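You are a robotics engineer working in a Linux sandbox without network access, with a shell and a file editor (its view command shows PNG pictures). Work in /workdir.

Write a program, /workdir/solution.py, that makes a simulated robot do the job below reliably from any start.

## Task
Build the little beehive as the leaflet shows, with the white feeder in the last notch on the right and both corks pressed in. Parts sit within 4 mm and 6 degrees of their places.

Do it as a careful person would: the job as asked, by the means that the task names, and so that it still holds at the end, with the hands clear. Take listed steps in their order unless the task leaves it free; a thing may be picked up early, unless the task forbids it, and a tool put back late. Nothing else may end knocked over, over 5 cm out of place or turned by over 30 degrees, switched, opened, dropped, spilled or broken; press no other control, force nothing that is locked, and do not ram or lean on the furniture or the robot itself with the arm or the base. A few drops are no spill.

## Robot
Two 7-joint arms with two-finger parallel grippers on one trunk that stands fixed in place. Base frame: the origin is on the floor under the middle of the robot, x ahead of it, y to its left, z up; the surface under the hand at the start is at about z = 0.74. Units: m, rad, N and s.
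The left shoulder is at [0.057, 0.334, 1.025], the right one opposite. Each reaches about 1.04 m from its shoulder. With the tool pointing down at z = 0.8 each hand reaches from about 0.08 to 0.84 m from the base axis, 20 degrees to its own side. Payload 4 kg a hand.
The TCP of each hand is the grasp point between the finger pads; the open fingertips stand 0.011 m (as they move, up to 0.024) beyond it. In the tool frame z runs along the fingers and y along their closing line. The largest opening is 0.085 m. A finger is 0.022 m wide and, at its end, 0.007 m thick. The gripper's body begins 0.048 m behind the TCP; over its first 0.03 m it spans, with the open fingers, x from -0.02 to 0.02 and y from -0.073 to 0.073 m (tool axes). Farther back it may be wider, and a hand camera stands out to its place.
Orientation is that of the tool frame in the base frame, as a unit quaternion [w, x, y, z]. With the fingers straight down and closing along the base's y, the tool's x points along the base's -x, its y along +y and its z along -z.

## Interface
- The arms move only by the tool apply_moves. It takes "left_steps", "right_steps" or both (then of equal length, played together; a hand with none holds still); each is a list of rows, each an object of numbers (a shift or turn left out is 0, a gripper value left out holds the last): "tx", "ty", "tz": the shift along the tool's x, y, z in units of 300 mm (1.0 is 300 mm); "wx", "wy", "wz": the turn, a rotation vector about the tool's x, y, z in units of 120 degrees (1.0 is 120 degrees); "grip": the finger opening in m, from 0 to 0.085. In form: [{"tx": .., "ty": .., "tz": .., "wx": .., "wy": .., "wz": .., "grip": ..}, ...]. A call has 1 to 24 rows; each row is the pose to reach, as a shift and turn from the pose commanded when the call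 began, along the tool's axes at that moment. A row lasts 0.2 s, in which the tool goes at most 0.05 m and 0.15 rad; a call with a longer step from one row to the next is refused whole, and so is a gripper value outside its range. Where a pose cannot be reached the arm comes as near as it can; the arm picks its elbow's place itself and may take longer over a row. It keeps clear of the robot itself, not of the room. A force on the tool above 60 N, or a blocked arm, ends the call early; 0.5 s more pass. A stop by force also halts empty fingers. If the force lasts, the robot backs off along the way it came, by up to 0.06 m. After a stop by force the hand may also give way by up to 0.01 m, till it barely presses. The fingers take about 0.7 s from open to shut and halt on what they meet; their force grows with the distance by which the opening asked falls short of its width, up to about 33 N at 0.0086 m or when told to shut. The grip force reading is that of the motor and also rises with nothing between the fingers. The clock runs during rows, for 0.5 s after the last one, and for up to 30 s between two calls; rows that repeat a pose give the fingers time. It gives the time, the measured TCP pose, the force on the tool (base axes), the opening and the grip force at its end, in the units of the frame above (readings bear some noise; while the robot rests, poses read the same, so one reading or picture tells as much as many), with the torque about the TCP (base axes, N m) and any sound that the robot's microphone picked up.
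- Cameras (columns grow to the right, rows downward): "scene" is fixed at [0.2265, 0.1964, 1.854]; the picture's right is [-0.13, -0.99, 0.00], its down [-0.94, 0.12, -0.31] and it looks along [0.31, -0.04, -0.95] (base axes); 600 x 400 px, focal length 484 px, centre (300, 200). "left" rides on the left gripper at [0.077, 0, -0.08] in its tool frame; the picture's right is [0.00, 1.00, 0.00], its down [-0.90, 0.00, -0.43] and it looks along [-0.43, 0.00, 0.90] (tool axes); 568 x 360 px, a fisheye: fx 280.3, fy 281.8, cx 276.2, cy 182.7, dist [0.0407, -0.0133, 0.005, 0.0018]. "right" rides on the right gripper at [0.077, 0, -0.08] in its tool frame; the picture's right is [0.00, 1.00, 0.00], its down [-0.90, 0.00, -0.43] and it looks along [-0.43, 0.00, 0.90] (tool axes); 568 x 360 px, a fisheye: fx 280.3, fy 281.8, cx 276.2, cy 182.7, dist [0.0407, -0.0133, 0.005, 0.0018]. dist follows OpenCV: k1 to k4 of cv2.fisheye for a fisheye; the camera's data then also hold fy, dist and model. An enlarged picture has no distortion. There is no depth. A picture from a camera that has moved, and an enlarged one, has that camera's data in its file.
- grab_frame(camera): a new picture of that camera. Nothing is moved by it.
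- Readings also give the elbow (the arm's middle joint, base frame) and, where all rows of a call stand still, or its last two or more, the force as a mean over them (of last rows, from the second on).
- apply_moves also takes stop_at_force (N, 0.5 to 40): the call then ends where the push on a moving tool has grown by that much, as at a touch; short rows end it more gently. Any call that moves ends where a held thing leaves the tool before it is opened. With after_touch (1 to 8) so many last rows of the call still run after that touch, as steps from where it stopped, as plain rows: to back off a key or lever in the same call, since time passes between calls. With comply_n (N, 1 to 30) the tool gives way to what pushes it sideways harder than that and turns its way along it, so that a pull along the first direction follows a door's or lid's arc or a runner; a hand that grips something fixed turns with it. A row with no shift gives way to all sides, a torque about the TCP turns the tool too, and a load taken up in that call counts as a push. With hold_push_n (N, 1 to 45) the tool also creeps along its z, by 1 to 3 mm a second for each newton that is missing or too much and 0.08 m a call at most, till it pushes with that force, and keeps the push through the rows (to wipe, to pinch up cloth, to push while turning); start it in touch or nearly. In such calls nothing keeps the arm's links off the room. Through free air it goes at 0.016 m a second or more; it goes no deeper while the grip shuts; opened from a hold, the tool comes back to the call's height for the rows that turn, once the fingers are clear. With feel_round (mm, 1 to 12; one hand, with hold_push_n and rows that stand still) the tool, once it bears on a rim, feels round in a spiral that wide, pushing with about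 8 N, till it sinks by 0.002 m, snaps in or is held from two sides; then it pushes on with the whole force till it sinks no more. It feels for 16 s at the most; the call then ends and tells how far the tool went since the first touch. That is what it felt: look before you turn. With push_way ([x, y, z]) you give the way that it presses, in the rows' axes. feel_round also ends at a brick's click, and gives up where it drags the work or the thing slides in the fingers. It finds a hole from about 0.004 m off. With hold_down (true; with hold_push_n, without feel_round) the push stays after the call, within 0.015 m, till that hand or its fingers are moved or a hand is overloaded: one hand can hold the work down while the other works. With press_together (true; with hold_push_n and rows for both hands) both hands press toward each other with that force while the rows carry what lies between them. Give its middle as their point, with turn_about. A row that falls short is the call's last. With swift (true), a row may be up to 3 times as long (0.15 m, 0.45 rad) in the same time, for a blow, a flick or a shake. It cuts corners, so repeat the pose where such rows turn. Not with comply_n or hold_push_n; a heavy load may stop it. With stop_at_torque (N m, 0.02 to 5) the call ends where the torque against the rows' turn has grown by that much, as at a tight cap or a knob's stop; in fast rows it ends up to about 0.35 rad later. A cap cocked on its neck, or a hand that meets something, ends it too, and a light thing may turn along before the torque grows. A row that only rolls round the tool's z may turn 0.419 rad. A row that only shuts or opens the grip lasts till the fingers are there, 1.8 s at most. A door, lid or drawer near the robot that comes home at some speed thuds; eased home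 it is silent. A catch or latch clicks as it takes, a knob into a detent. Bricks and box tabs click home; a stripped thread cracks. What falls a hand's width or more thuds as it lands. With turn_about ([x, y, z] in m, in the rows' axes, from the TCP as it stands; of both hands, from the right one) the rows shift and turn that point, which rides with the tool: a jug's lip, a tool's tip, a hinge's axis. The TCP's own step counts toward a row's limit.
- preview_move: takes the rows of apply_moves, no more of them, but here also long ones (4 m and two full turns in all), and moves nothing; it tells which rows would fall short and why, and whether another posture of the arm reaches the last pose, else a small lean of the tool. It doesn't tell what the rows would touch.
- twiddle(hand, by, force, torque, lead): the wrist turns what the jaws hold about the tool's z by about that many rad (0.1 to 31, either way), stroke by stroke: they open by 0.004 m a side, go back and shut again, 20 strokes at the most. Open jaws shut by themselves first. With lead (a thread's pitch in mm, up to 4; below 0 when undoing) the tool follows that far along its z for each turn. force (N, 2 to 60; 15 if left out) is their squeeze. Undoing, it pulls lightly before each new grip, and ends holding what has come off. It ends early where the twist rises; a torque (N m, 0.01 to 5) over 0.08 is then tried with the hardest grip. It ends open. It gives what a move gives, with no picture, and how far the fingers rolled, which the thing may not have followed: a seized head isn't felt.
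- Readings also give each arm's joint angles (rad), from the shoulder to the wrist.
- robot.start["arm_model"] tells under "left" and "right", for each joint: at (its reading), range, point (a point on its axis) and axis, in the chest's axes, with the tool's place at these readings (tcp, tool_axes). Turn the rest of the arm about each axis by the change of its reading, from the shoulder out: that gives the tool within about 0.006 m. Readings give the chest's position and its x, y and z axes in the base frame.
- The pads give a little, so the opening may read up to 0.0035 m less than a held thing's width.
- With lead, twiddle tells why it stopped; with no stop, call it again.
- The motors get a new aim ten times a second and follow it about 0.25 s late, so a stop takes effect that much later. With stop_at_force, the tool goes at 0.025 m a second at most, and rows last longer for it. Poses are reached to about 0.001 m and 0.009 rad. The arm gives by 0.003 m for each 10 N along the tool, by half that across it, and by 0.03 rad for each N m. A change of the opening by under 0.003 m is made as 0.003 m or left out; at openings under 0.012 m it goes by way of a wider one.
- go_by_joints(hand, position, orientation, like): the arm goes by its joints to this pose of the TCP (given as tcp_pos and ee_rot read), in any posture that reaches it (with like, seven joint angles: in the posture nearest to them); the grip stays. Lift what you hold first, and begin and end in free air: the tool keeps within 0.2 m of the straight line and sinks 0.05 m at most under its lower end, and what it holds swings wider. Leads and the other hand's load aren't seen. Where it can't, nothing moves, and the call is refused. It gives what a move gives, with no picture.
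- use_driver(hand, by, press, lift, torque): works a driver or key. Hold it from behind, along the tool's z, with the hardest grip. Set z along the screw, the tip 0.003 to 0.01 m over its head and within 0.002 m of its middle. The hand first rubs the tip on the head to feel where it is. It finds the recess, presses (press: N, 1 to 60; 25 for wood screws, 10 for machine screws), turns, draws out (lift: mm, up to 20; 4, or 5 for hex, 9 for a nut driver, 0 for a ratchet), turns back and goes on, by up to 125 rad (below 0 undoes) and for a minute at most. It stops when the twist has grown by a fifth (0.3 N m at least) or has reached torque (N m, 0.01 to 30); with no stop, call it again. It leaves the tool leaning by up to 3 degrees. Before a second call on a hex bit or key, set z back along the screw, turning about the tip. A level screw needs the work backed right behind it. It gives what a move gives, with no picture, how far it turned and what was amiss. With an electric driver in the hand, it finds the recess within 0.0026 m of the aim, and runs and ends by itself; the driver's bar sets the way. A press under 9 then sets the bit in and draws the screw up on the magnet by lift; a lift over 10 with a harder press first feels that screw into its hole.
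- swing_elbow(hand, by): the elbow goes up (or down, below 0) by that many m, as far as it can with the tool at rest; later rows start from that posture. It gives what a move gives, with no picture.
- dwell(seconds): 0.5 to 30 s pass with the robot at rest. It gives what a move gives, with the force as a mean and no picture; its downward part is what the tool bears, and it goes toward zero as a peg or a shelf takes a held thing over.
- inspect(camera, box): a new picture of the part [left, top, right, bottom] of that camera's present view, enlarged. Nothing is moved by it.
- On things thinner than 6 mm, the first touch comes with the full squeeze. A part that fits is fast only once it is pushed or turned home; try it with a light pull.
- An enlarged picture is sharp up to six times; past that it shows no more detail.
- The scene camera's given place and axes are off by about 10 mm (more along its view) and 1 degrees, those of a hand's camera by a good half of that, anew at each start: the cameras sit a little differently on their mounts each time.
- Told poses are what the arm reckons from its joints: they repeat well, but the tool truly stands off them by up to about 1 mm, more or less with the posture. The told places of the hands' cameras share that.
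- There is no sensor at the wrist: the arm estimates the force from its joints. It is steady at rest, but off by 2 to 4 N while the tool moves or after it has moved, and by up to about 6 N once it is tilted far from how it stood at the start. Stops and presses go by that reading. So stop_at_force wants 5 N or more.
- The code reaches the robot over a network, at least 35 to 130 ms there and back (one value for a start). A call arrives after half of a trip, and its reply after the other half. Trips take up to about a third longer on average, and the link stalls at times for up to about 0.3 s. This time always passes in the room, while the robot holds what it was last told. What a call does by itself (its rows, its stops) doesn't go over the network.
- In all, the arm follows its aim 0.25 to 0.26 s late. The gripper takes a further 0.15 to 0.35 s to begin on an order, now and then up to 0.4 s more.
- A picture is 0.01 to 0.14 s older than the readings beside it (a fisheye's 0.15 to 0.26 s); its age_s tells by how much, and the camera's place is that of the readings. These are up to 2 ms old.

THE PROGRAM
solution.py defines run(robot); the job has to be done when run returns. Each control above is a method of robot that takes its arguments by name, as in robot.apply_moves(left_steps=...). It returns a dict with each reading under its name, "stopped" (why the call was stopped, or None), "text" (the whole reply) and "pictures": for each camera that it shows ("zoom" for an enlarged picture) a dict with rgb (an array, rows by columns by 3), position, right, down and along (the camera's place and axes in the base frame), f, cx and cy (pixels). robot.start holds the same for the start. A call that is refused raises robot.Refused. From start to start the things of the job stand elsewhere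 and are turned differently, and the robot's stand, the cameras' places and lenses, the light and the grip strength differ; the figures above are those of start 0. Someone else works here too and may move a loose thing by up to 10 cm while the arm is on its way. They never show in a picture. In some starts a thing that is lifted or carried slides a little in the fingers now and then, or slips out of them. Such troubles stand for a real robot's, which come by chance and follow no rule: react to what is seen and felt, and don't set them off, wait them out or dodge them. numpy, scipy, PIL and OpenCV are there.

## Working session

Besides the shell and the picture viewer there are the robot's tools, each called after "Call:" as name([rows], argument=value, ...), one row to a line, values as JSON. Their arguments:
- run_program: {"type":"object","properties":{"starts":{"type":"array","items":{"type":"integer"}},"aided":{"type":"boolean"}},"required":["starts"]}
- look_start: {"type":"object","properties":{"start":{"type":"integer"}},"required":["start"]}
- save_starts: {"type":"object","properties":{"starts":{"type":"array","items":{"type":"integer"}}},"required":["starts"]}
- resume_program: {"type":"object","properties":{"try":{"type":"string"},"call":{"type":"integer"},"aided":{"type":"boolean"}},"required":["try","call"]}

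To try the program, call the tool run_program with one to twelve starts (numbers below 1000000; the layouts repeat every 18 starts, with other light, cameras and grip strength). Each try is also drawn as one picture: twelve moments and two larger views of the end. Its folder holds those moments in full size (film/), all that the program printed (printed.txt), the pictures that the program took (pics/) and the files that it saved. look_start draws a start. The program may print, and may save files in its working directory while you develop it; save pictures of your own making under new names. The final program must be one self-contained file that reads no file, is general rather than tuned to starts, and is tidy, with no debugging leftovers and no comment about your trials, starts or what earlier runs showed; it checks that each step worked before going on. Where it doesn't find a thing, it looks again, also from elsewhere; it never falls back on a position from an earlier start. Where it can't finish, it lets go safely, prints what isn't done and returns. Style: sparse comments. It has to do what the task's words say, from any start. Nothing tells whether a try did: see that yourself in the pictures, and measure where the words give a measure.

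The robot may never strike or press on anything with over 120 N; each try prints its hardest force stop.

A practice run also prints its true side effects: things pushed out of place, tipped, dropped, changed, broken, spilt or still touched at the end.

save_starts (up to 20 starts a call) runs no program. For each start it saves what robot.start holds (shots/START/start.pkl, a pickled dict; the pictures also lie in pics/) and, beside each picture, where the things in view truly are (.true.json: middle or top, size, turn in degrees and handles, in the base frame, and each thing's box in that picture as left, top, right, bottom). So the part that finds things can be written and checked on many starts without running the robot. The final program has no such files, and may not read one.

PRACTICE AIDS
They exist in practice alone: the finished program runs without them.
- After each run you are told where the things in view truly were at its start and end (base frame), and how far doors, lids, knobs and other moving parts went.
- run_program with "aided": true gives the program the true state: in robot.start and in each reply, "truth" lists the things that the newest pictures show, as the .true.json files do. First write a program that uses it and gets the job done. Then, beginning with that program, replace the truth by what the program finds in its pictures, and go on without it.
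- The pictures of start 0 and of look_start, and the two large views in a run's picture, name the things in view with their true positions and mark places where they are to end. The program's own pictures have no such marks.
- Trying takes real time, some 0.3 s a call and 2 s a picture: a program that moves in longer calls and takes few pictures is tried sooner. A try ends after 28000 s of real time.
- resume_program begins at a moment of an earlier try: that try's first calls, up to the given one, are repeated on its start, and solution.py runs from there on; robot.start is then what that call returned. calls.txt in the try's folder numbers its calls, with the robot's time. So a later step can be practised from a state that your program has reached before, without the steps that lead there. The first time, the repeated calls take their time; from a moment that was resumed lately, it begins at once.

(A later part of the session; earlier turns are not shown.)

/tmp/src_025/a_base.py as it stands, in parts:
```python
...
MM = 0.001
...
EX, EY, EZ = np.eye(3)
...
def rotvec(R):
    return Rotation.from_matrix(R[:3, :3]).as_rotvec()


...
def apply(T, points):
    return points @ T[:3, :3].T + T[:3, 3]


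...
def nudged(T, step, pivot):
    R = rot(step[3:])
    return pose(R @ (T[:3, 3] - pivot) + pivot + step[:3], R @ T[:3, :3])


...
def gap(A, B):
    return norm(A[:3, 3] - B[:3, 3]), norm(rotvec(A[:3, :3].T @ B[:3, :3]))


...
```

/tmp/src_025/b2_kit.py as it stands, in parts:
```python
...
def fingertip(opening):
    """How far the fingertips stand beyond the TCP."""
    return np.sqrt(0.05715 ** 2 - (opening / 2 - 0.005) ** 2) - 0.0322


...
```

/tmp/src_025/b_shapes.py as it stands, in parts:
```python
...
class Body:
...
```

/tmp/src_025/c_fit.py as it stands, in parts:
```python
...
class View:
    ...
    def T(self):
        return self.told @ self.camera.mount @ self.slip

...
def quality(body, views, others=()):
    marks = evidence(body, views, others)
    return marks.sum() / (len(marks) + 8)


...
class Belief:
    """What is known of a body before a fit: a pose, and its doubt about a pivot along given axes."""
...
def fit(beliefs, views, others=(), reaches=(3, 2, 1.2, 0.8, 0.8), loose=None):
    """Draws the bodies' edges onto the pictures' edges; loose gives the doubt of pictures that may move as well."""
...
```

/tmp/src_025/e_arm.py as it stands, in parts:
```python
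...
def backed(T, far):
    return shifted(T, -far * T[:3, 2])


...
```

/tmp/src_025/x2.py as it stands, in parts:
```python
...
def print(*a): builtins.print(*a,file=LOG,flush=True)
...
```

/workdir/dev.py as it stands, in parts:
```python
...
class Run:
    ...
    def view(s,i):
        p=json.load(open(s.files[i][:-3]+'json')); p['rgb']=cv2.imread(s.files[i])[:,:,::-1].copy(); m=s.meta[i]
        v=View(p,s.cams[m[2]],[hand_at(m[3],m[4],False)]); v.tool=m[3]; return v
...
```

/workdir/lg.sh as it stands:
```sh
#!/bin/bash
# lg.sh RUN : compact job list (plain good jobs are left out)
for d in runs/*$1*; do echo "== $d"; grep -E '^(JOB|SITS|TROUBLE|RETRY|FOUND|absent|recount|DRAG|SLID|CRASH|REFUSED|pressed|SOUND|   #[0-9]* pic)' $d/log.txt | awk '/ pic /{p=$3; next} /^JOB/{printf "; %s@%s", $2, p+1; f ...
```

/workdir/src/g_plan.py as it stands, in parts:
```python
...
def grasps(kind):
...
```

Call:
run_program(starts=[252,253,254,255,256,257,258,259,260,261,262,263])

```text
start 252: the program ran to its end; ended at 1289 s after 730 calls; force stops 0; side effects: none; picture: runs/026_start252/film.png
truly, at the start (base frame, m): hive floor middle [0.605, 0.081, 0.753], turned -179.0 degrees; floor screen middle [0.426, 0.102, 0.748], turned -97.0 degrees; corner post middle [0.571, 0.518, 0.807], turned -38.0 degrees; corner post middle [0.378, 0.358, 0.807], turned -165.0 degrees; corner post middle [0.735, 0.544, 0.807], turned 83.0 degrees; corner post middle [0.482, 0.496, 0.807], turned -48.0 degrees; hive front middle [0.454, 0.357, 0.796], turned -95.0 degrees; hive back middle [0.607, 0.345, 0.796], turned -95.0 degrees; hive side middle [0.507, 0.353, 0.796], turned -95.0 degrees; hive side middle [0.557, 0.349, 0.796], turned -95.0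 degrees; entrance gate middle [0.656, -0.062, 0.749], turned 88.0 degrees; comb frame middle [0.461, -0.131, 0.804], turned -90.0 degrees; comb frame middle [0.461, -0.171, 0.804], turned -90.0 degrees; comb frame middle [0.461, -0.211, 0.804], turned -90.0 degrees; comb frame middle [0.461, -0.251, 0.804], turned -90.0 degrees; comb frame middle [0.46, -0.291, 0.804], turned -90.0 degrees
truly, at the end (base frame, m): hive floor middle [0.606, 0.081, 0.753], turned -179.0 degrees; floor screen middle [0.606, 0.062, 0.768], turned -179.0 degrees; corner post middle [0.509, -0.006, 0.819], turned 1.0 degrees; corner post middle [0.702, 0.132, 0.819], turned -179.0 degrees; corner post middle [0.704, -0.004, 0.819], turned 90.0 degrees; corner post middle [0.508, 0.13, 0.819], turned -89.0 degrees; hive front middle [0.606, 0.137, 0.816], turned -179.0 degrees; hive back middle [0.607, -0.009, 0.816], turned -179.0 degrees; hive side middle [0.706, 0.063, 0.816], turned -90.0 degrees; hive side middle [0.506, 0.061, 0.816], turned -90.0 degrees; entrance gate middle [0.606, 0.149, 0.8], turned -179.0 degrees; comb frame middle [0.676, 0.063, 0.834], turned -179.0 degrees; comb frame middle [0.648, 0.063, 0.834], turned 0.0 degrees; comb frame middle [0.621, 0.062, 0.834], turned -180.0 degrees; comb frame middle [0.592, 0.063, 0.834], turned -179.0 degrees; comb frame middle [0.565, 0.061, 0.834], turned 0.0 degrees
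The hive is built.

start 253: the program ran to its end; ended at 1374 s after 798 calls; force stops 0; side effects: none; picture: runs/026_start253/film.png
truly, at the start (base frame, m): hive floor middle [0.552, 0.1, 0.753], turned -90.0 degrees; floor screen middle [0.384, 0.123, 0.748], turned -79.0 degrees; corner post middle [0.584, 0.543, 0.807], turned -177.0 degrees; corner post middle [0.469, 0.27, 0.807], turned -31.0 degrees; corner post middle [0.556, 0.477, 0.755], turned -74.0 degrees; corner post middle [0.439, 0.601, 0.755], turned 91.0 degrees; hive front middle [0.364, 0.377, 0.796], turned -92.0 degrees; hive back middle [0.517, 0.369, 0.796], turned -91.0 degrees; hive side middle [0.417, 0.375, 0.796], turned -92.0 degrees; hive side middle [0.467, 0.373, 0.796], turned -92.0 degrees; entrance gate middle [0.727, 0.162, 0.743], turned 175.0 degrees; comb frame middle [0.41, -0.092, 0.804], turned -85.0 degrees; comb frame middle [0.414, -0.132, 0.804], turned -85.0 degrees; comb frame middle [0.417, -0.172, 0.804], turned -85.0 degrees; comb frame middle [0.42, -0.211, 0.804], turned -85.0 degrees; comb frame middle [0.424, -0.251, 0.804], turned -85.0 degrees
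truly, at the end (base frame, m): hive floor middle [0.552, 0.1, 0.753], turned -90.0 degrees; floor screen middle [0.57, 0.1, 0.768], turned -90.0 degrees; corner post middle [0.638, 0.196, 0.819], turned -179.0 degrees; corner post middle [0.502, 0.197, 0.819], turned -90.0 degrees; corner post middle [0.502, 0.003, 0.819], turned 1.0 degrees; corner post middle [0.638, 0.003, 0.819], turned 90.0 degrees; hive front middle [0.496, 0.1, 0.816], turned -90.0 degrees; hive back middle [0.642, 0.1, 0.816], turned -90.0 degrees; hive side middle [0.571, 0.199, 0.816], turned 180.0 degrees; hive side middle [0.571, 0.0, 0.816], turned -180.0 degrees; entrance gate middle [0.483, 0.1, 0.8], turned -90.0 degrees; comb frame middle [0.571, 0.17, 0.834], turned -90.0 degrees; comb frame middle [0.57, 0.142, 0.834], turned -90.0 degrees; comb frame middle [0.571, 0.114, 0.834], turned -90.0 degrees; comb frame middle [0.57, 0.086, 0.834], turned -90.0 degrees; comb frame middle [0.571, 0.058, 0.834], turned -90.0 degrees
The hive is built.

start 254: the program ran to its end; ended at 1391 s after 786 calls; force stops 0; side effects: none; picture: runs/026_start254/film.png
truly, at the start (base frame, m): hive floor middle [0.502, 0.05, 0.753], turned -90.0 degrees; floor screen middle [0.342, 0.116, 0.748], turned -88.0 degrees; corner post middle [0.642, 0.25, 0.807], turned 161.0 degrees; corner post middle [0.482, 0.515, 0.807], turned -80.0 degrees; corner post middle [0.657, 0.457, 0.807], turned 169.0 degrees; corner post middle [0.653, 0.363, 0.807], turned 42.0 degrees; hive front middle [0.36, 0.312, 0.796], turned -80.0 degrees; hive back middle [0.51, 0.337, 0.796], turned -80.0 degrees; hive side middle [0.412, 0.32, 0.796], turned -80.0 degrees; hive side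 middle [0.461, 0.329, 0.796], turned -80.0 degrees; entrance gate middle [0.73, 0.046, 0.743], turned 144.0 degrees; comb frame middle [0.352, -0.129, 0.804], turned -92.0 degrees; comb frame middle [0.35, -0.169, 0.804], turned -92.0 degrees; comb frame middle [0.348, -0.209, 0.804], turned -92.0 degrees; comb frame middle [0.347, -0.249, 0.804], turned -92.0 degrees; comb frame middle [0.345, -0.289, 0.804], turned -92.0 degrees
truly, at the end (base frame, m): hive floor middle [0.502, 0.05, 0.753], turned -90.0 degrees; floor screen middle [0.52, 0.05, 0.768], turned -90.0 degrees; corner post middle [0.588, 0.147, 0.819], turned -180.0 degrees; corner post middle [0.452, 0.147, 0.819], turned -89.0 degrees; corner post middle [0.588, -0.047, 0.819], turned 90.0 degrees; corner post middle [0.452, -0.047, 0.819], turned -1.0 degrees; hive front middle [0.446, 0.05, 0.816], turned -90.0 degrees; hive back middle [0.591, 0.05, 0.816], turned -90.0 degrees; hive side middle [0.521, 0.15, 0.816], turned 180.0 degrees; hive side middle [0.521, -0.051, 0.816], turned 180.0 degrees; entrance gate middle [0.434, 0.05, 0.8], turned -90.0 degrees; comb frame middle [0.52, 0.119, 0.834], turned -90.0 degrees; comb frame middle [0.52, 0.092, 0.834], turned -90.0 degrees; comb frame middle [0.52, 0.064, 0.834], turned -90.0 degrees; comb frame middle [0.521, 0.036, 0.834], turned -90.0 degrees; comb frame middle [0.52, 0.008, 0.834], turned -90.0 degrees
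The hive is built.

start 255: the program ran to its end; ended at 1465 s after 829 calls; force stops 0; side effects: none; picture: runs/026_start255/film.png
truly, at the start (base frame, m): hive floor middle [0.558, -0.031, 0.753], turned -88.0 degrees; floor screen middle [0.379, 0.011, 0.748], turned -97.0 degrees; corner post middle [0.697, 0.438, 0.807], turned 93.0 degrees; corner post middle [0.542, 0.452, 0.807], turned 42.0 degrees; corner post middle [0.511, 0.396, 0.807], turned 88.0 degrees; corner post middle [0.449, 0.155, 0.807], turned -15.0 degrees; hive front middle [0.393, 0.287, 0.796], turned -96.0 degrees; hive back middle [0.546, 0.271, 0.796], turned -96.0 degrees; hive side middle [0.446, 0.282, 0.796], turned -96.0 degrees; hive side middle [0.496, 0.277, 0.796], turned -96.0 degrees; entrance gate middle [0.344, 0.25, 0.743], turned -1.0 degrees; comb frame middle [0.397, -0.233, 0.804], turned -86.0 degrees; comb frame middle [0.4, -0.272, 0.804], turned -86.0 degrees; comb frame middle [0.403, -0.312, 0.804], turned -86.0 degrees; comb frame middle [0.406, -0.352, 0.804], turned -86.0 degrees; comb frame middle [0.409, -0.392, 0.804], turned -86.0 degrees
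truly, at the end (base frame, m): hive floor middle [0.558, -0.031, 0.753], turned -88.0 degrees; floor screen middle [0.576, -0.029, 0.768], turned -88.0 degrees; corner post middle [0.511, -0.129, 0.819], turned 2.0 degrees; corner post middle [0.505, 0.065, 0.819], turned -88.0 degrees; corner post middle [0.641, 0.069, 0.819], turned -178.0 degrees; corner post middle [0.647, -0.125, 0.819], turned 92.0 degrees; hive front middle [0.502, -0.032, 0.816], turned -88.0 degrees; hive back middle [0.647, -0.028, 0.816], turned -88.0 degrees; hive side middle [0.579, -0.13, 0.816], turned -178.0 degrees; hive side middle [0.573, 0.07, 0.816], turned -179.0 degrees; entrance gate middle [0.489, -0.032, 0.8], turned -88.0 degrees; comb frame middle [0.574, 0.04, 0.834], turned -89.0 degrees; comb frame middle [0.576, -0.043, 0.834], turned -88.0 degrees; comb frame middle [0.577, -0.072, 0.834], turned -88.0 degrees; comb frame middle [0.576, -0.016, 0.834], turned -89.0 degrees; comb frame middle [0.575, 0.012, 0.834], turned -88.0 degrees
The hive is built.

start 256: the program ran to its end; ended at 1363 s after 765 calls; force stops 0; side effects: none; picture: runs/026_start256/film.png
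truly, at the start (base frame, m): hive floor middle [0.669, 0.018, 0.753], turned -85.0 degrees; floor screen middle [0.471, 0.056, 0.748], turned -179.0 degrees; corner post middle [0.903, 0.347, 0.755], turned 39.0 degrees; corner post middle [0.532, 0.458, 0.807], turned -168.0 degrees; corner post middle [0.596, 0.203, 0.807], turned 106.0 degrees; corner post middle [0.676, 0.575, 0.807], turned 15.0 degrees; hive front middle [0.451, 0.35, 0.796], turned -91.0 degrees; hive back middle [0.604, 0.348, 0.796], turned -91.0 degrees; hive side middle [0.504, 0.349, 0.796], turned -91.0 degrees; hive side middle [0.554, 0.348, 0.796], turned -91.0 degrees; entrance gate middle [0.413, 0.191, 0.743], turned 49.0 degrees; comb frame middle [0.446, -0.128, 0.804], turned -88.0 degrees; comb frame middle [0.448, -0.168, 0.804], turned -88.0 degrees; comb frame middle [0.449, -0.208, 0.804], turned -88.0 degrees; comb frame middle [0.45, -0.248, 0.804], turned -88.0 degrees; comb frame middle [0.451, -0.288, 0.804], turned -88.0 degrees
truly, at the end (base frame, m): hive floor middle [0.67, 0.018, 0.753], turned -85.0 degrees; floor screen middle [0.687, 0.019, 0.768], turned -85.0 degrees; corner post middle [0.764, -0.071, 0.819], turned 95.0 degrees; corner post middle [0.612, 0.111, 0.819], turned -84.0 degrees; corner post middle [0.747, 0.122, 0.819], turned -175.0 degrees; corner post middle [0.628, -0.083, 0.819], turned 4.0 degrees; hive front middle [0.614, 0.014, 0.816], turned -85.0 degrees; hive back middle [0.759, 0.026, 0.816], turned -85.0 degrees; hive side middle [0.697, -0.08, 0.816], turned -175.0 degrees; hive side middle [0.68, 0.12, 0.816], turned -175.0 degrees; entrance gate middle [0.602, 0.012, 0.8], turned -85.0 degrees; comb frame middle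 [0.682, 0.09, 0.834], turned -85.0 degrees; comb frame middle [0.684, 0.062, 0.834], turned -85.0 degrees; comb frame middle [0.686, 0.034, 0.834], turned -85.0 degrees; comb frame middle [0.689, 0.006, 0.834], turned -85.0 degrees; comb frame middle [0.691, -0.022, 0.834], turned -85.0 degrees
The hive is built.

start 257: the program ran to its end; ended at 1761 s after 1016 calls; force stops 0; side effects: none; picture: runs/026_start257/film.png
truly, at the start (base frame, m): hive floor middle [0.544, -0.054, 0.753], turned -89.0 degrees; floor screen middle [0.381, -0.073, 0.748], turned -87.0 degrees; corner post middle [0.699, 0.411, 0.807], turned -32.0 degrees; corner post middle [0.741, 0.264, 0.755], turned -80.0 degrees; corner post middle [0.693, 0.229, 0.807], turned 88.0 degrees; corner post middle [0.476, 0.109, 0.807], turned -179.0 degrees; hive front middle [0.367, 0.236, 0.796], turned -93.0 degrees; hive back middle [0.52, 0.229, 0.796], turned -93.0 degrees; hive side middle [0.42, 0.233, 0.796], turned -93.0 degrees; hive side middle [0.47, 0.231, 0.796], turned -93.0 degrees; entrance gate middle [0.716, -0.002, 0.743], turned 29.0 degrees; comb frame middle [0.4, -0.292, 0.804], turned -91.0 degrees; comb frame middle [0.399, -0.332, 0.804], turned -91.0 degrees; comb frame middle [0.399, -0.372, 0.804], turned -91.0 degrees; comb frame middle [0.398, -0.412, 0.804], turned -91.0 degrees; comb frame middle [0.397, -0.452, 0.804], turned -91.0 degrees
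truly, at the end (base frame, m): hive floor middle [0.544, -0.054, 0.753], turned -89.0 degrees; floor screen middle [0.562, -0.054, 0.768], turned -89.0 degrees; corner post middle [0.492, 0.042, 0.819], turned -87.0 degrees; corner post middle [0.632, -0.149, 0.819], turned 91.0 degrees; corner post middle [0.496, -0.152, 0.819], turned 1.0 degrees; corner post middle [0.629, 0.045, 0.819], turned -179.0 degrees; hive front middle [0.489, -0.055, 0.816], turned -89.0 degrees; hive back middle [0.634, -0.052, 0.816], turned -89.0 degrees; hive side middle [0.565, -0.154, 0.816], turned -179.0 degrees; hive side middle [0.561, 0.047, 0.816], turned -179.0 degrees; entrance gate middle [0.476, -0.056, 0.8], turned -89.0 degrees; comb frame middle [0.562, 0.017, 0.834], turned -89.0 degrees; comb frame middle [0.563, -0.04, 0.834], turned -89.0 degrees; hive roof middle [0.563, -0.053, 0.89], turned -88.0 degrees; feed hole cork middle [0.598, -0.122, 0.899], turned 163.0 degrees; feed hole cork middle [0.528, 0.016, 0.899], turned 151.0 degrees
The hive is built.

start 258: the program ran to its end; ended at 1394 s after 796 calls; force stops 0; side effects: none; picture: runs/026_start258/film.png
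truly, at the start (base frame, m): hive floor middle [0.493, 0.01, 0.753], turned -91.0 degrees; floor screen middle [0.315, -0.016, 0.748], turned -92.0 degrees; corner post middle [0.552, 0.319, 0.77], turned -75.0 degrees; corner post middle [0.431, 0.423, 0.807], turned 91.0 degrees; corner post middle [0.53, 0.466, 0.807], turned -49.0 degrees; corner post middle [0.652, -0.04, 0.807], turned -120.0 degrees; hive front middle [0.317, 0.303, 0.796], turned -101.0 degrees; hive back middle [0.467, 0.273, 0.796], turned -101.0 degrees; hive side middle [0.369, 0.292, 0.796], turned -101.0 degrees; hive side middle [0.418, 0.283, 0.796], turned -101.0 degrees; entrance gate middle [0.536, 0.269, 0.743], turned -133.0 degrees; comb frame middle [0.362, -0.223, 0.804], turned -92.0 degrees; comb frame middle [0.361, -0.263, 0.804], turned -92.0 degrees; comb frame middle [0.359, -0.303, 0.804], turned -92.0 degrees; comb frame middle [0.357, -0.343, 0.804], turned -92.0 degrees; comb frame middle [0.355, -0.383, 0.804], turned -92.0 degrees
truly, at the end (base frame, m): hive floor middle [0.493, 0.01, 0.753], turned -91.0 degrees; floor screen middle [0.511, 0.01, 0.768], turned -91.0 degrees; corner post middle [0.577, -0.089, 0.819], turned 89.0 degrees; corner post middle [0.441, -0.085, 0.819], turned -2.0 degrees; corner post middle [0.581, 0.105, 0.819], turned 179.0 degrees; corner post middle [0.445, 0.108, 0.819], turned -91.0 degrees; hive front middle [0.437, 0.012, 0.816], turned -91.0 degrees; hive back middle [0.582, 0.009, 0.816], turned -91.0 degrees; hive side middle [0.514, 0.11, 0.816], turned 179.0 degrees; hive side middle [0.509, -0.09, 0.816], turned 179.0 degrees; entrance gate middle [0.425, 0.013, 0.8], turned -91.0 degrees; comb frame middle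 [0.513, 0.08, 0.834], turned -92.0 degrees; comb frame middle [0.512, 0.052, 0.834], turned -91.0 degrees; hive roof middle [0.512, 0.011, 0.89], turned -91.0 degrees; feed hole cork middle [0.481, 0.082, 0.899], turned 46.0 degrees; feed hole cork middle [0.544, -0.06, 0.899], turned -177.0 degrees
The hive is built.

start 259: the program ran to its end; ended at 1287 s after 743 calls; force stops 0; side effects: none; picture: runs/026_start259/film.png
truly, at the start (base frame, m): hive floor middle [0.564, 0.079, 0.753], turned -91.0 degrees; floor screen middle [0.378, 0.097, 0.748], turned -177.0 degrees; corner post middle [0.484, 0.545, 0.807], turned -59.0 degrees; corner post middle [0.587, 0.6, 0.807], turned -95.0 degrees; corner post middle [0.725, 0.224, 0.807], turned 87.0 degrees; corner post middle [0.708, 0.01, 0.807], turned 74.0 degrees; hive front middle [0.389, 0.363, 0.796], turned -99.0 degrees; hive back middle [0.541, 0.341, 0.796], turned -99.0 degrees; hive side middle [0.442, 0.355, 0.796], turned -99.0 degrees; hive side middle [0.491, 0.348, 0.796], turned -99.0 degrees; entrance gate middle [0.763, 0.465, 0.743], turned -18.0 degrees; comb frame middle [0.409, -0.111, 0.804], turned -93.0 degrees; comb frame middle [0.408, -0.151, 0.804], turned -93.0 degrees; comb frame middle [0.406, -0.191, 0.804], turned -93.0 degrees; comb frame middle [0.404, -0.231, 0.804], turned -93.0 degrees; comb frame middle [0.402, -0.271, 0.804], turned -93.0 degrees
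truly, at the end (base frame, m): hive floor middle [0.564, 0.079, 0.753], turned -91.0 degrees; floor screen middle [0.582, 0.079, 0.768], turned 89.0 degrees; corner post middle [0.516, 0.176, 0.819], turned -91.0 degrees; corner post middle [0.652, 0.175, 0.819], turned 180.0 degrees; corner post middle [0.513, -0.018, 0.819], turned -1.0 degrees; corner post middle [0.649, -0.019, 0.819], turned 90.0 degrees; hive front middle [0.509, 0.08, 0.816], turned -91.0 degrees; hive back middle [0.653, 0.079, 0.816], turned -91.0 degrees; hive side middle [0.584, 0.179, 0.816], turned 180.0 degrees; hive side middle [0.582, -0.021, 0.816], turned 180.0 degrees; entrance gate middle [0.496, 0.08, 0.8], turned -91.0 degrees; comb frame middle [0.583, 0.149, 0.834], turned -91.0 degrees; comb frame middle [0.583, 0.121, 0.834], turned -91.0 degrees; comb frame middle [0.583, 0.093, 0.834], turned -91.0 degrees; comb frame middle [0.582, 0.065, 0.834], turned -91.0 degrees; comb frame middle [0.582, 0.037, 0.834], turned -91.0 degrees
The hive is built.

start 260: the program ran to its end; ended at 1399 s after 798 calls; force stops 0; side effects: none; picture: runs/026_start260/film.png
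truly, at the start (base frame, m): hive floor middle [0.552, 0.0, 0.753], turned -90.0 degrees; floor screen middle [0.368, -0.034, 0.748], turned -67.0 degrees; corner post middle [0.695, 0.305, 0.807], turned -1.0 degrees; corner post middle [0.441, 0.159, 0.807], turned 94.0 degrees; corner post middle [0.496, 0.454, 0.807], turned 42.0 degrees; corner post middle [0.697, 0.444, 0.807], turned 63.0 degrees; hive front middle [0.377, 0.259, 0.796], turned -88.0 degrees; hive back middle [0.53, 0.265, 0.796], turned -88.0 degrees; hive side middle [0.43, 0.261, 0.796], turned -88.0 degrees; hive side middle [0.48, 0.263, 0.796], turned -88.0 degrees; entrance gate middle [0.408, 0.415, 0.743], turned 120.0 degrees; comb frame middle [0.408, -0.218, 0.804], turned -86.0 degrees; comb frame middle [0.411, -0.258, 0.804], turned -86.0 degrees; comb frame middle [0.414, -0.298, 0.804], turned -86.0 degrees; comb frame middle [0.417, -0.338, 0.804], turned -86.0 degrees; comb frame middle [0.42, -0.378, 0.804], turned -86.0 degrees
truly, at the end (base frame, m): hive floor middle [0.552, 0.0, 0.753], turned -90.0 degrees; floor screen middle [0.57, 0.0, 0.768], turned -90.0 degrees; corner post middle [0.502, 0.097, 0.819], turned -89.0 degrees; corner post middle [0.638, -0.097, 0.819], turned 90.0 degrees; corner post middle [0.502, -0.097, 0.819], turned 0.0 degrees; corner post middle [0.638, 0.097, 0.819], turned -180.0 degrees; hive front middle [0.497, 0.0, 0.816], turned -90.0 degrees; hive back middle [0.642, 0.0, 0.816], turned -90.0 degrees; hive side middle [0.571, -0.1, 0.816], turned 180.0 degrees; hive side middle [0.571, 0.099, 0.816], turned 180.0 degrees; entrance gate middle [0.484, 0.0, 0.8], turned -90.0 degrees; comb frame middle [0.571, 0.07, 0.834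], turned -90.0 degrees; comb frame middle [0.571, 0.042, 0.834], turned -90.0 degrees; comb frame middle [0.571, 0.014, 0.834], turned -90.0 degrees; comb frame middle [0.57, -0.042, 0.834], turned -90.0 degrees; comb frame middle [0.571, -0.014, 0.834], turned -90.0 degrees
The hive is built.

start 261: the program ran to its end; ended at 1342 s after 767 calls; force stops 0; side effects: none; picture: runs/026_start261/film.png
truly, at the start (base frame, m): hive floor middle [0.499, 0.079, 0.753], turned -91.0 degrees; floor screen middle [0.322, 0.126, 0.748], turned -108.0 degrees; corner post middle [0.477, 0.519, 0.807], turned 112.0 degrees; corner post middle [0.645, 0.264, 0.807], turned 89.0 degrees; corner post middle [0.365, 0.496, 0.807], turned -89.0 degrees; corner post middle [0.672, 0.399, 0.807], turned -140.0 degrees; hive front middle [0.345, 0.374, 0.796], turned -91.0 degrees; hive back middle [0.498, 0.37, 0.796], turned -91.0 degrees; hive side middle [0.398, 0.372, 0.796], turned -91.0 degrees; hive side middle [0.448, 0.371, 0.796], turned -91.0 degrees; entrance gate middle [0.669, 0.104, 0.743], turned -40.0 degrees; comb frame middle [0.357, -0.131, 0.804], turned -89.0 degrees; comb frame middle [0.358, -0.171, 0.804], turned -89.0 degrees; comb frame middle [0.358, -0.211, 0.804], turned -89.0 degrees; comb frame middle [0.359, -0.251, 0.804], turned -89.0 degrees; comb frame middle [0.359, -0.291, 0.804], turned -89.0 degrees
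truly, at the end (base frame, m): hive floor middle [0.499, 0.079, 0.753], turned -91.0 degrees; floor screen middle [0.517, 0.079, 0.768], turned -91.0 degrees; corner post middle [0.447, -0.017, 0.819], turned -2.0 degrees; corner post middle [0.583, -0.019, 0.819], turned 89.0 degrees; corner post middle [0.451, 0.177, 0.819], turned -90.0 degrees; corner post middle [0.587, 0.174, 0.819], turned 179.0 degrees; hive front middle [0.443, 0.08, 0.816], turned -91.0 degrees; hive back middle [0.588, 0.078, 0.816], turned -91.0 degrees; hive side middle [0.519, 0.179, 0.816], turned 179.0 degrees; hive side middle [0.516, -0.022, 0.816], turned 179.0 degrees; entrance gate middle [0.431, 0.08, 0.8], turned -91.0 degrees; hive roof middle [0.517, 0.079, 0.89], turned -91.0 degrees; feed hole cork middle [0.485, 0.15, 0.899], turned -130.0 degrees
The hive is built.

start 262: the program ran to its end; ended at 1397 s after 759 calls; force stops 0; side effects: none; picture: runs/026_start262/film.png
truly, at the start (base frame, m): hive floor middle [0.598, 0.037, 0.753], turned -89.0 degrees; floor screen middle [0.415, 0.044, 0.748], turned -96.0 degrees; corner post middle [0.771, 0.273, 0.807], turned -10.0 degrees; corner post middle [0.743, 0.479, 0.807], turned 179.0 degrees; corner post middle [0.761, 0.018, 0.807], turned 41.0 degrees; corner post middle [0.743, 0.132, 0.807], turned 140.0 degrees; hive front middle [0.429, 0.369, 0.796], turned -105.0 degrees; hive back middle [0.577, 0.33, 0.796], turned -105.0 degrees; hive side middle [0.48, 0.356, 0.796], turned -105.0 degrees; hive side middle [0.528, 0.343, 0.796], turned -105.0 degrees; entrance gate middle [0.489, 0.2, 0.743], turned -107.0 degrees; comb frame middle [0.479, -0.179, 0.804], turned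 -97.0 degrees; comb frame middle [0.474, -0.219, 0.804], turned -97.0 degrees; comb frame middle [0.469, -0.259, 0.804], turned -97.0 degrees; comb frame middle [0.464, -0.298, 0.804], turned -97.0 degrees; comb frame middle [0.459, -0.338, 0.804], turned -97.0 degrees
truly, at the end (base frame, m): hive floor middle [0.598, 0.037, 0.753], turned -89.0 degrees; floor screen middle [0.616, 0.037, 0.768], turned -89.0 degrees; corner post middle [0.549, -0.06, 0.819], turned 0.0 degrees; corner post middle [0.683, 0.136, 0.819], turned -179.0 degrees; corner post middle [0.685, -0.058, 0.819], turned 91.0 degrees; corner post middle [0.546, 0.133, 0.819], turned -89.0 degrees; hive front middle [0.542, 0.037, 0.816], turned -89.0 degrees; hive back middle [0.687, 0.039, 0.816], turned -89.0 degrees; hive side middle [0.618, -0.062, 0.816], turned -179.0 degrees; hive side middle [0.614, 0.137, 0.816], turned -179.0 degrees; entrance gate middle [0.529, 0.036, 0.8], turned -89.0 degrees; comb frame middle [0.615, 0.108, 0.834], turned -89.0 degrees; comb frame middle [0.616, 0.08, 0.834], turned -89.0 degrees; comb frame middle [0.616, 0.052, 0.834], turned -89.0 degrees; comb frame middle [0.616, 0.024, 0.834], turned -89.0 degrees; comb frame middle [0.617, -0.004, 0.834], turned -89.0 degrees
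The hive is built.

start 263: the program ran to its end; ended at 1416 s after 779 calls; force stops 0; side effects: none; picture: runs/026_start263/film.png
truly, at the start (base frame, m): hive floor middle [0.523, 0.077, 0.753], turned -98.0 degrees; floor screen middle [0.311, 0.123, 0.748], turned -84.0 degrees; corner post middle [0.651, 0.464, 0.807], turned 134.0 degrees; corner post middle [0.417, 0.522, 0.807], turned -72.0 degrees; corner post middle [0.5, 0.56, 0.807], turned 152.0 degrees; corner post middle [0.432, 0.284, 0.807], turned -27.0 degrees; hive front middle [0.321, 0.405, 0.796], turned -87.0 degrees; hive back middle [0.474, 0.413, 0.796], turned -87.0 degrees; hive side middle [0.374, 0.408, 0.796], turned -87.0 degrees; hive side middle [0.424, 0.41, 0.796], turned -87.0 degrees; entrance gate middle [0.759, 0.19, 0.743], turned 148.0 degrees; comb frame middle [0.373, -0.15, 0.804], turned -88.0 degrees; comb frame middle [0.374, -0.19, 0.804], turned -88.0 degrees; comb frame middle [0.375, -0.23, 0.804], turned -88.0 degrees; comb frame middle [0.376, -0.27, 0.804], turned -88.0 degrees; comb frame middle [0.378, -0.31, 0.804], turned -88.0 degrees
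truly, at the end (base frame, m): hive floor middle [0.523, 0.077, 0.753], turned -98.0 degrees; floor screen middle [0.541, 0.075, 0.768], turned -98.0 degrees; corner post middle [0.622, 0.161, 0.819], turned 172.0 degrees; corner post middle [0.487, 0.18, 0.819], turned -98.0 degrees; corner post middle [0.595, -0.031, 0.819], turned 82.0 degrees; corner post middle [0.46, -0.012, 0.819], turned -9.0 degrees; hive front middle [0.468, 0.086, 0.816], turned -98.0 degrees; hive back middle [0.612, 0.065, 0.816], turned -98.0 degrees; hive side middle [0.556, 0.173, 0.816], turned 172.0 degrees; hive side middle [0.528, -0.025, 0.816], turned 172.0 degrees; entrance gate middle [0.456, 0.088, 0.8], turned -98.0 degrees; comb frame middle [0.552, 0.144, 0.834], turned -98.0 degrees; comb frame middle [0.548, 0.116, 0.834], turned -98.0 degrees; comb frame middle [0.543, 0.089, 0.834], turned -98.0 degrees; comb frame middle [0.54, 0.061, 0.834], turned -98.0 degrees; comb frame middle [0.536, 0.034, 0.834], turned -98.0 degrees
The hive is built.
```

```bash
cd /workdir; cp -r src /tmp/src_026; ./lg.sh 026_ | sed -E 's/; [a-z]+@[0-9]+(>(front|roof))?(;|$)/;/g; s/; [a-z]+@[0-9]+(>(front|roof))?(;|$)/;/g'
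```

```text
== runs/026_start252
 |FOUND  frame 0.62 feeder 0.56 []; gate@22>table; post@53; back@98; frame@149; feeder@185 |TROUBLE the feeder is not where it was |recount []; cork@208>roof sits(0.9,q0.5); cork@215>roof pressed(True,True) pressed(True,True)
== runs/026_start253
 |FOUND  frame 0.66 frame 0.66 frame 0.64 frame 0.60 feeder 0.61 side 0.61 []; gate@22>strip; screen@32 |TROUBLE the screen is not where it was |recount []; post@63; post@74>table; back@117; gate@142>front |REFUSED [0.757 0.09  0.    1.821 0.402 0.918 2.19 ]; frame@181; roof@210 slid(1,3,0°) slid(-1,-3,-0°); cork@230>roof pressed(True,True) pressed(True,True)
== runs/026_start254
 |FOUND  frame 0.65 []; post@45; post@52 |TROUBLE the post is not where it was |recount []; back@92; gate@117>table; gate@125>rack; gate@137>front sits(2.6,q0.75); frame@177; cork@223>roof; cork@231>roof pressed(True,True) pressed(True,True)
== runs/026_start255
 |FOUND  []; post@47; post@57 |SOUND 'thud' |TROUBLE a part slipped out |recount []; back@99; front@111 |recount [] |DRAG [-0.02  -0.035  0.   ] |recount []; gate@134>rack; frame@155 slid(0,4,0°); frame@171 |absent ['feeder'] |recount []; frame@187 |absent ['feeder'] |recount []; roof@219; cork@239>roof pressed(True,True) pressed(True,True)
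== runs/026_start256
 |FOUND  frame 0.65 frame 0.66 back 0.64 []; post@45; post@52>table; back@91 slid(-2,4,0°); gate@115>rack; gate@124>front sits(2.3,q0.69); frame@146 |absent ['feeder'] |recount []; frame@180; roof@196 slid(-2,2,-0°) slid(2,-3,0°); cork@216>roof sits(0.6,q0.46) pressed(True,True) pressed(True,True)
== runs/026_start257
 |FOUND  frame 0.65 []; gate@22>table; post@51; post@61>table; back@106; gate@135>rack |REFUSED [1.278 0.897 0.    0.599 0.422 1.536 1.828]; gate@145>front slid(8,8,0°) sits(0.3,q0.0) |TROUBLE the gate is not seen in its place |recount [] |recount [] |DRAG [ 0.   -0.07  0.  ] |recount [] |DRAG [-0.02   0.035  0.   ] |absent ['cork'] |recount []; gate@179>table; frame@218; frame@227 slid(0,3,0°); roof@255 |SOUND 'thud' |TROUBLE a part slipped out |recount []; cork@282>roof slid(2,-3,1°) RETRY(11) slid(0,0,-0°) RETRY(11) slid(0,0,-0°) pressed(True,True) pressed(True,True)
== runs/026_start258
 |FOUND  frame 0.56 frame 0.63 frame 0.61 frame 0.60 frame 0.59 []; cork@22>table; post@55; post@62>strip; back@101; gate@128>strip; gate@137>front |REFUSED [1.08  0.269 0.    1.773 0.52  0.947 1.758]; frame@176; cork@220>roof sits(0.7,q0.61); cork@229>roof sits(0.7,q0.57) pressed(True,True) pressed(True,True)
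== runs/026_start259
 |FOUND  frame 0.63 []; post@46 slid(-2,4,0°); back@90; gate@117>rack; frame@151; feeder@192 slid(-0,5,-0°); cork@215>roof sits(0.9,q0.56); cork@222>roof pressed(True,True) pressed(True,True)
== runs/026_start260
 |FOUND  []; cork@22>table; post@36 slid(0,7,-0°); side@71; side@85 slid(-2,6,0°) RETRY(0) slid(0,-1,1°); back@108 slid(-1,4,0°); gate@135>rack; gate@149>front slid(3,-0,1°) sits(2.9,q0.71); frame@190; cork@228>roof; cork@235>roof pressed(True,True) pressed(True,True)
== runs/026_start261
 |FOUND  []; gate@22>strip RETRY(25) slid(-1,1,-0°) RETRY(25) slid(-0,-0,0°); post@61; back@99; frame@151; feeder@190; cork@214>roof |TROUBLE the fingers did not close on the cork |recount []; cork@227>roof pressed(True,True) pressed(True,True)
== runs/026_start262
 |FOUND  front 0.62 side 0.62 side 0.57 []; post@45; back@88; gate@112>table; gate@119>rack; frame@147 |absent ['feeder'] |recount []; frame@182; cork@222>roof pressed(True,True) pressed(True,True)
== runs/026_start263
 |FOUND  frame 0.65 feeder 0.66 []; screen@22 slid(-0,5,-0°); post@29 |SOUND 'thud' |TROUBLE a part slipped out |recount []; post@62; front@106; gate@121>table; gate@128>rack; gate@138>front slid(6,-0,1°); frame@179 slid(-0,9,0°); cork@220>roof; cork@227>roof pressed(True,True) pressed(True,True)
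```

View /workdir/runs/026_start257/film.png

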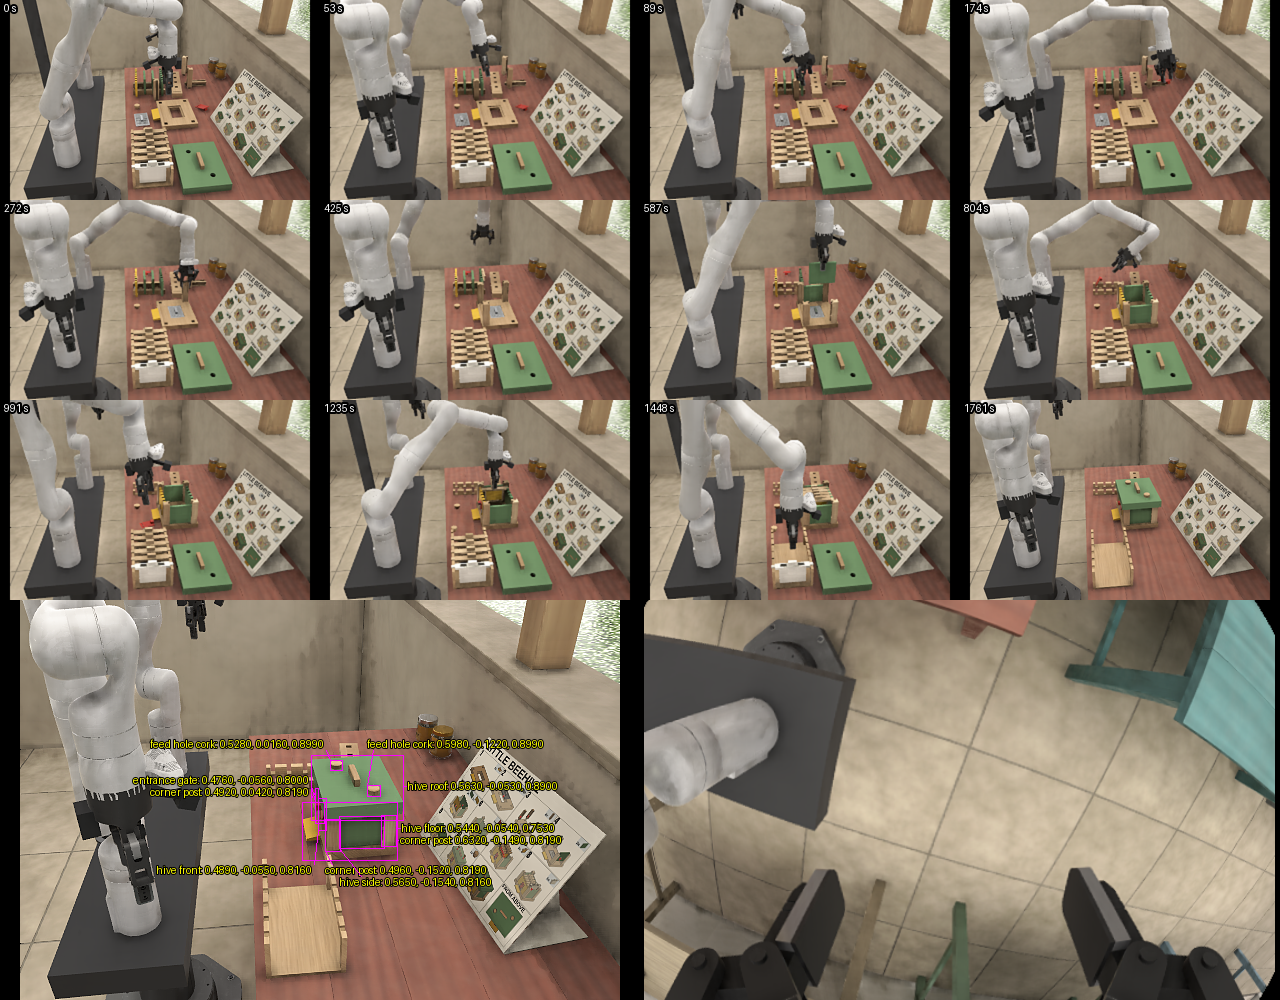

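```bash
cd /workdir; awk '/ pic 145$/,/ pic 156$/' runs/026_start257/log.txt | cut -c1-150 | head -70; cat zz.py | head -30
```

```text
   #468 pic 145
   #469 798s/1256 l move [489.3 274.5 946.2] F [-1.8  1.5  1.2] o 0.0848
   #470 803s/1260 l jgo [452.6 278.7 939.1] F [1.9 0.4 1.1] o 0.0848 q [ 0.09  0.9  -0.02  1.1  -0.03  1.93 -0.06]
   #471 804s/1260 l move [481.9 274.7 869.2] F [-0.8  1.5  2.9] o 0.0853
   #472 pic 146
stereo 0.87 0.78 [ 0.6 -0.   0.6] [-0.3  0.5 -0.5]
spot gate 0.87 [-1.3  1.2  0.7] [-0.4  1.9 -0.6]
   #473 806s/1265 l grip 0.042 [481.4 274.9 869.4] F [-1.5  1.9  3.6] o 0.0424
   #474 809s/1267 l move stop_at_f=7.0 [447.6 277.6 832. ] F [0.2 3.4 2.3] o 0.0424
   #475 pic 147
stereo 0.85 0.8 [ 0.1  0.  -0.1] [-0.  -0.  -0.2]
spot gate 0.87 [-0.5 -0.2 -0.4] [ 0.  -0.   0.1]
   #476 811s/1270 l move stop_at_f=7.0 [442.3 277.2 827. ] F [0.9 2.6 2.1] o 0.0424
   #477 812s/1271 l move stop_at_f=7.0 [427.1 277.8 812.9] F [1.  3.2 2.3] o 0.0424
   #478 814s/1272 l move stop_at_f=7.0 [418.1 278.2 804.4] F [-1.   3.1  3.5] o 0.0424
   #479 816s/1273 l grip 0.000 [418.3 278.8 804.6] F [-0.7  3.1  3.9] o 0.0179
   #480 818s/1277 l move stop_at_f=12 [418.4 278.8 858.1] F [-0.5  1.5 -0.2] o 0.0179
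   #481 820s/1280 l move [ 418.9  279.5 1017. ] F [-0.2  2.8 -0.4] o 0.0179
   #482 827s/1287 l jgo [ 434.   -56.8 1063.4] F [-1.   2.7  0.3] o 0.0179 q [ 1.    0.36 -0.05  1.46  0.47  1.12  1.92]
   #483 828s/1289 l move [433.6 -57.  904.1] F [-1.   1.5 -1.2] o 0.0179
   #484 pic 148
SLID gate [ 8.5 -0.2  7.5] [-0.   0.3  0. ]
   host 0.72 [-0.2  0.2 -1.3] [ 0.2 -0.   0. ]
   held 0.5 [ -4.6  -0.3 -10.7] [ 0.   0.3 -0. ] off [-22.8  -0.8  55.9] [-0.1 -6.7 -0. ]
   #485 830s/1293 l move stop_at_f=7.0 [437.8 -56.7 912.9] F [-1.   2.4  0.7] o 0.0179
   #486 pic 149
   host 0.75 [-0.4  0.5  0.2] [-0.   0.1 -0.2]
   held 0.54 [-0.4  0.   0.8] [ 0.   0.4 -0. ] off [-18.7  -0.1  65.4] [ 0.4 -6.5  0.1]
   #487 833s/1298 l move stop_at_f=7.0 [455.5 -56.3 894.3] F [0.  1.  1.1] o 0.0179
   #488 pic 150
   host 0.78 [-0.  -0.2  0.1] [-0. -0. -0.]
   held 0.52 [-0.1  0.  -0.2] [ 0. -0. -0.] off [-3.7 -0.  45.7] [ 0.1 -4.8 -0. ]
   #489 835s/1302 l move stop_at_f=7.0 [461.5 -56.9 885.5] F [-0.6 -0.7  0.2] o 0.0179
   #490 pic 151
   host 0.78 [ 0.1  0.1 -0. ] [-0. -0. -0.]
   held 0.54 [-0.   0.3 -0. ] [0. 0. 0.] off [ 0.2 -0.4 36.4] [ 0.1 -3.5 -0.1]
   #491 836s/1306 l move stop_at_f=7.0 [462.5 -56.7 885.9] F [-0.3  0.1  0.7] o 0.0179
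   #492 pic 152
   host 0.78 [-0.  -0.2  0. ] [0.  0.2 0. ]
   held 0.56 [-0.2 -0.5 -0.1] [-0.   0.1  0. ] off [ 0.9 -0.5 36.6] [ 0.1 -3.6 -0. ]
   #493 838s/1309 l move stop_at_f=7.0 [462.5 -55.6 886.8] F [ 0.3 -0.2 -0.9] o 0.0179
   #494 pic 153
   host 0.77 [-0.1  0.3 -0.2] [-0.  0.  0.]
   held 0.52 [ 0.   0.2 -0.1] [-0. -0.  0.] off [ 1.1  0.5 37.6] [ 0.  -3.7 -0.1]
   #495 839s/1313 l move stop_at_f=7.0 [462.5 -55.8 886.7] F [ 0.  -0.2 -0.8] o 0.0179
   #496 pic 154
   host 0.78 [ 0.  0. -0.] [-0. -0.  0.]
   held 0.54 [-0.1  0.2  0. ] [0.  0.1 0. ] off [ 0.9  0.4 37.5] [ 0.1 -3.6 -0.1]
   #497 842s/1320 l move stop_at_f=7.0 [463.1 -56.5 876.2] F [-5.2 -0.2  1.7] o 0.0179
   #498 pic 155
   host 0.54 [ 0.9  0.1 -0.6] [-0.1 -0.2 -0.1]
   held 0.56 [ 0.4 -0.2  0.2] [-0.  -0.2  0. ] off [-1.1 -0.4 27.4] [ 0.2 -2.5 -0.3]
   #499 844s/1326 l move stop_at_f=7.0 [465.4 -56.5 855. ] F [-7.6 -0.1  3.4] o 0.0179
   #500 pic 156
# zz.py kind RUN:pic ...
exec(open('dev.py').read())
ims=[]; R={}
for arg in sys.argv[2:]:
    n,a=arg.split(':'); r=R[n]=R.get(n) or Run(n)
    i=int(a.rstrip('rf')); v=r.view(i); sc=[k for k in r.K if k[1]=='scene' and k[0]<=i]
    B=[Body(k,T) for k,T in sc[-1][2]]
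    if a[-1]=='f': im=v.rgb.copy()
    else:
        b=min((x for x in B if x.kind==sys.argv[1]),key=lambda x:norm(x.middle-v.tool[:3,3]))
        im=zoom(v,b if a[-1]!='r' else Body('x',pose(b.middle),Shape(block(OTHER,.1,.1,.1))),int(os.environ.get('S',190)),[x for x in B if x is not b])
    cv2.putText(im,arg,(5,25),0,0.8,(255,255,0),2); ims.append(im)
sheet(ims)
im=cv2.imread('v/m.png'); cv2.imwrite('v/m.png',cv2.resize(im,None,fx=.75,fy=.75,interpolation=cv2.INTER_AREA))
```

```bash
cd /workdir; S=300 timeout 100 python3 zz.py gate 026_start257:147 026_start257:148 026_start257:148r 026_start257:151 026_start257:155 026_start257:155r
```

```text
(no output)
```

View /workdir/v/m.png

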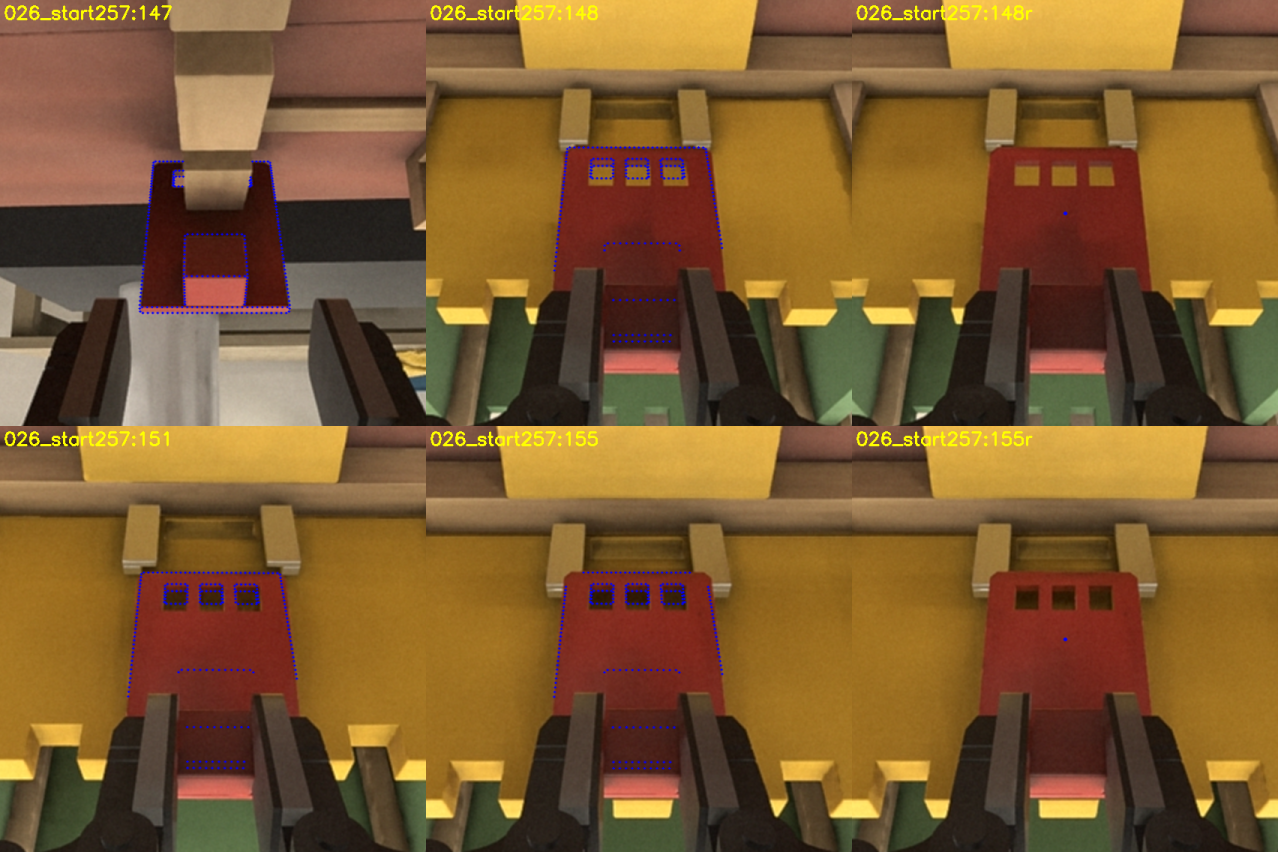

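```bash
cd /workdir; cat > t72.py <<'EOF'
# exhaustive in-hand search: RUN:pic ...
from dev import *
import dev; dev.VERB=False
for arg in sys.argv[1:]:
    name,pic=arg.split(':'); pic=int(pic); r=Run(name); H={k[0]:k for k in r.K if k[1]=='held'}; S={k[0]:k for k in r.K if k[1]=='scene'}
    _,_,kind,held,taken,width=H[pic]; v=r.view(pic); B=[Body(k,T) for k,T in S[pic][2]]
    part=min((b for b in B if b.kind==kind),key=lambda b:gap(b.T,v.tool@held)[0]); others=[b for b in B if b is not part]
    p0=pic
    while p0 in H: p0-=1
    g=min((g for g in grasps(kind) if abs(g.width-width)<1e-5),key=lambda g:(lambda d:d[0]+.1*d[1])(gap(backed(S[p0][2][0][1]@g.T,.04),r.meta[p0][3])))
    tool=v.tool; nom=tool@inv(g.T); pads=apply(tool,(fingertip(width)-.008)*EZ); res=[]
    for x,z,a in itertools.product(range(-9,10,3),range(-6,13,3),(-.2,-.1,0,.1,.2)):
        part.T=nudged(nom,np.r_[tool[:3,:3]@[x*MM,0,z*MM],a*tool[:3,1]],pads)
        fit([Belief(part,(.003,.001,.003,.005,.06,.005),tool[:3,:3],pads)],[v],others,(2,1.5,1,.7,.7))
        D=inv(tool)@part.T@g.T; c=(fingertip(width)-.008)*EZ
        res.append((round(quality(part,[v],others),2),*((apply(D,c)-c)[[0,2]]*1000).round(0),round(np.degrees(rotvec(D)[1]))))
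    D=held@g.T
    print(arg,'tilt',round(np.degrees(np.arccos(-g.T[2,2]))),'used',((apply(D,c)-c)*1000).round(1),round(np.degrees(rotvec(D)[1]),1),sorted(Counter(res).items(),reverse=True)[:5])
EOF
grep -A3 -E 'pic (14[0-2]|15[1-3])$' runs/026_start263/log.txt | grep -B1 SLID; grep -B1 'SLID gate' runs/026_start260/log.txt runs/026_start261/log.txt; timeout 300 python3 -u t72.py 026_start257:148 026_start257:151
```

```text
   #460 pic 141
SLID gate [ 5.5 -0.8 -0.1] [ 0.1  0.6 -0. ]
runs/026_start260/log.txt-   #484 pic 152
runs/026_start260/log.txt:SLID gate [ 2.7  0.1 -0. ] [-0.   0.7 -0. ]
--
runs/026_start261/log.txt-   #81 pic 29
runs/026_start261/log.txt:SLID gate [-0.7 -0.2  1.3] [-0.1 -0.4  0.1]
--
runs/026_start261/log.txt-   #90 pic 33
runs/026_start261/log.txt:SLID gate [-0.1 -0.2 -0.3] [-0.1  0.4  0.1]
026_start257:148 tilt 20 used [ 8.6 -0.2  7.9] 0.2 [((0.88, 1.0, 1.0, 12), 1), ((0.88, 1.0, 0.0, 11), 1), ((0.88, 0.0, 1.0, 12), 1), ((0.87, 0.0, 1.0, 12), 1), ((0.86, 0.0, 1.0, 11), 1)]
026_start257:151 tilt 20 used [8.4 0.1 7.2] 0.6 [((0.84, 1.0, 0.0, 12), 2), ((0.84, 0.0, 1.0, 12), 1), ((0.83, -0.0, 1.0, 12), 2), ((0.81, 2.0, 0.0, 11), 1), ((0.81, 1.0, 1.0, 11), 1)]
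```

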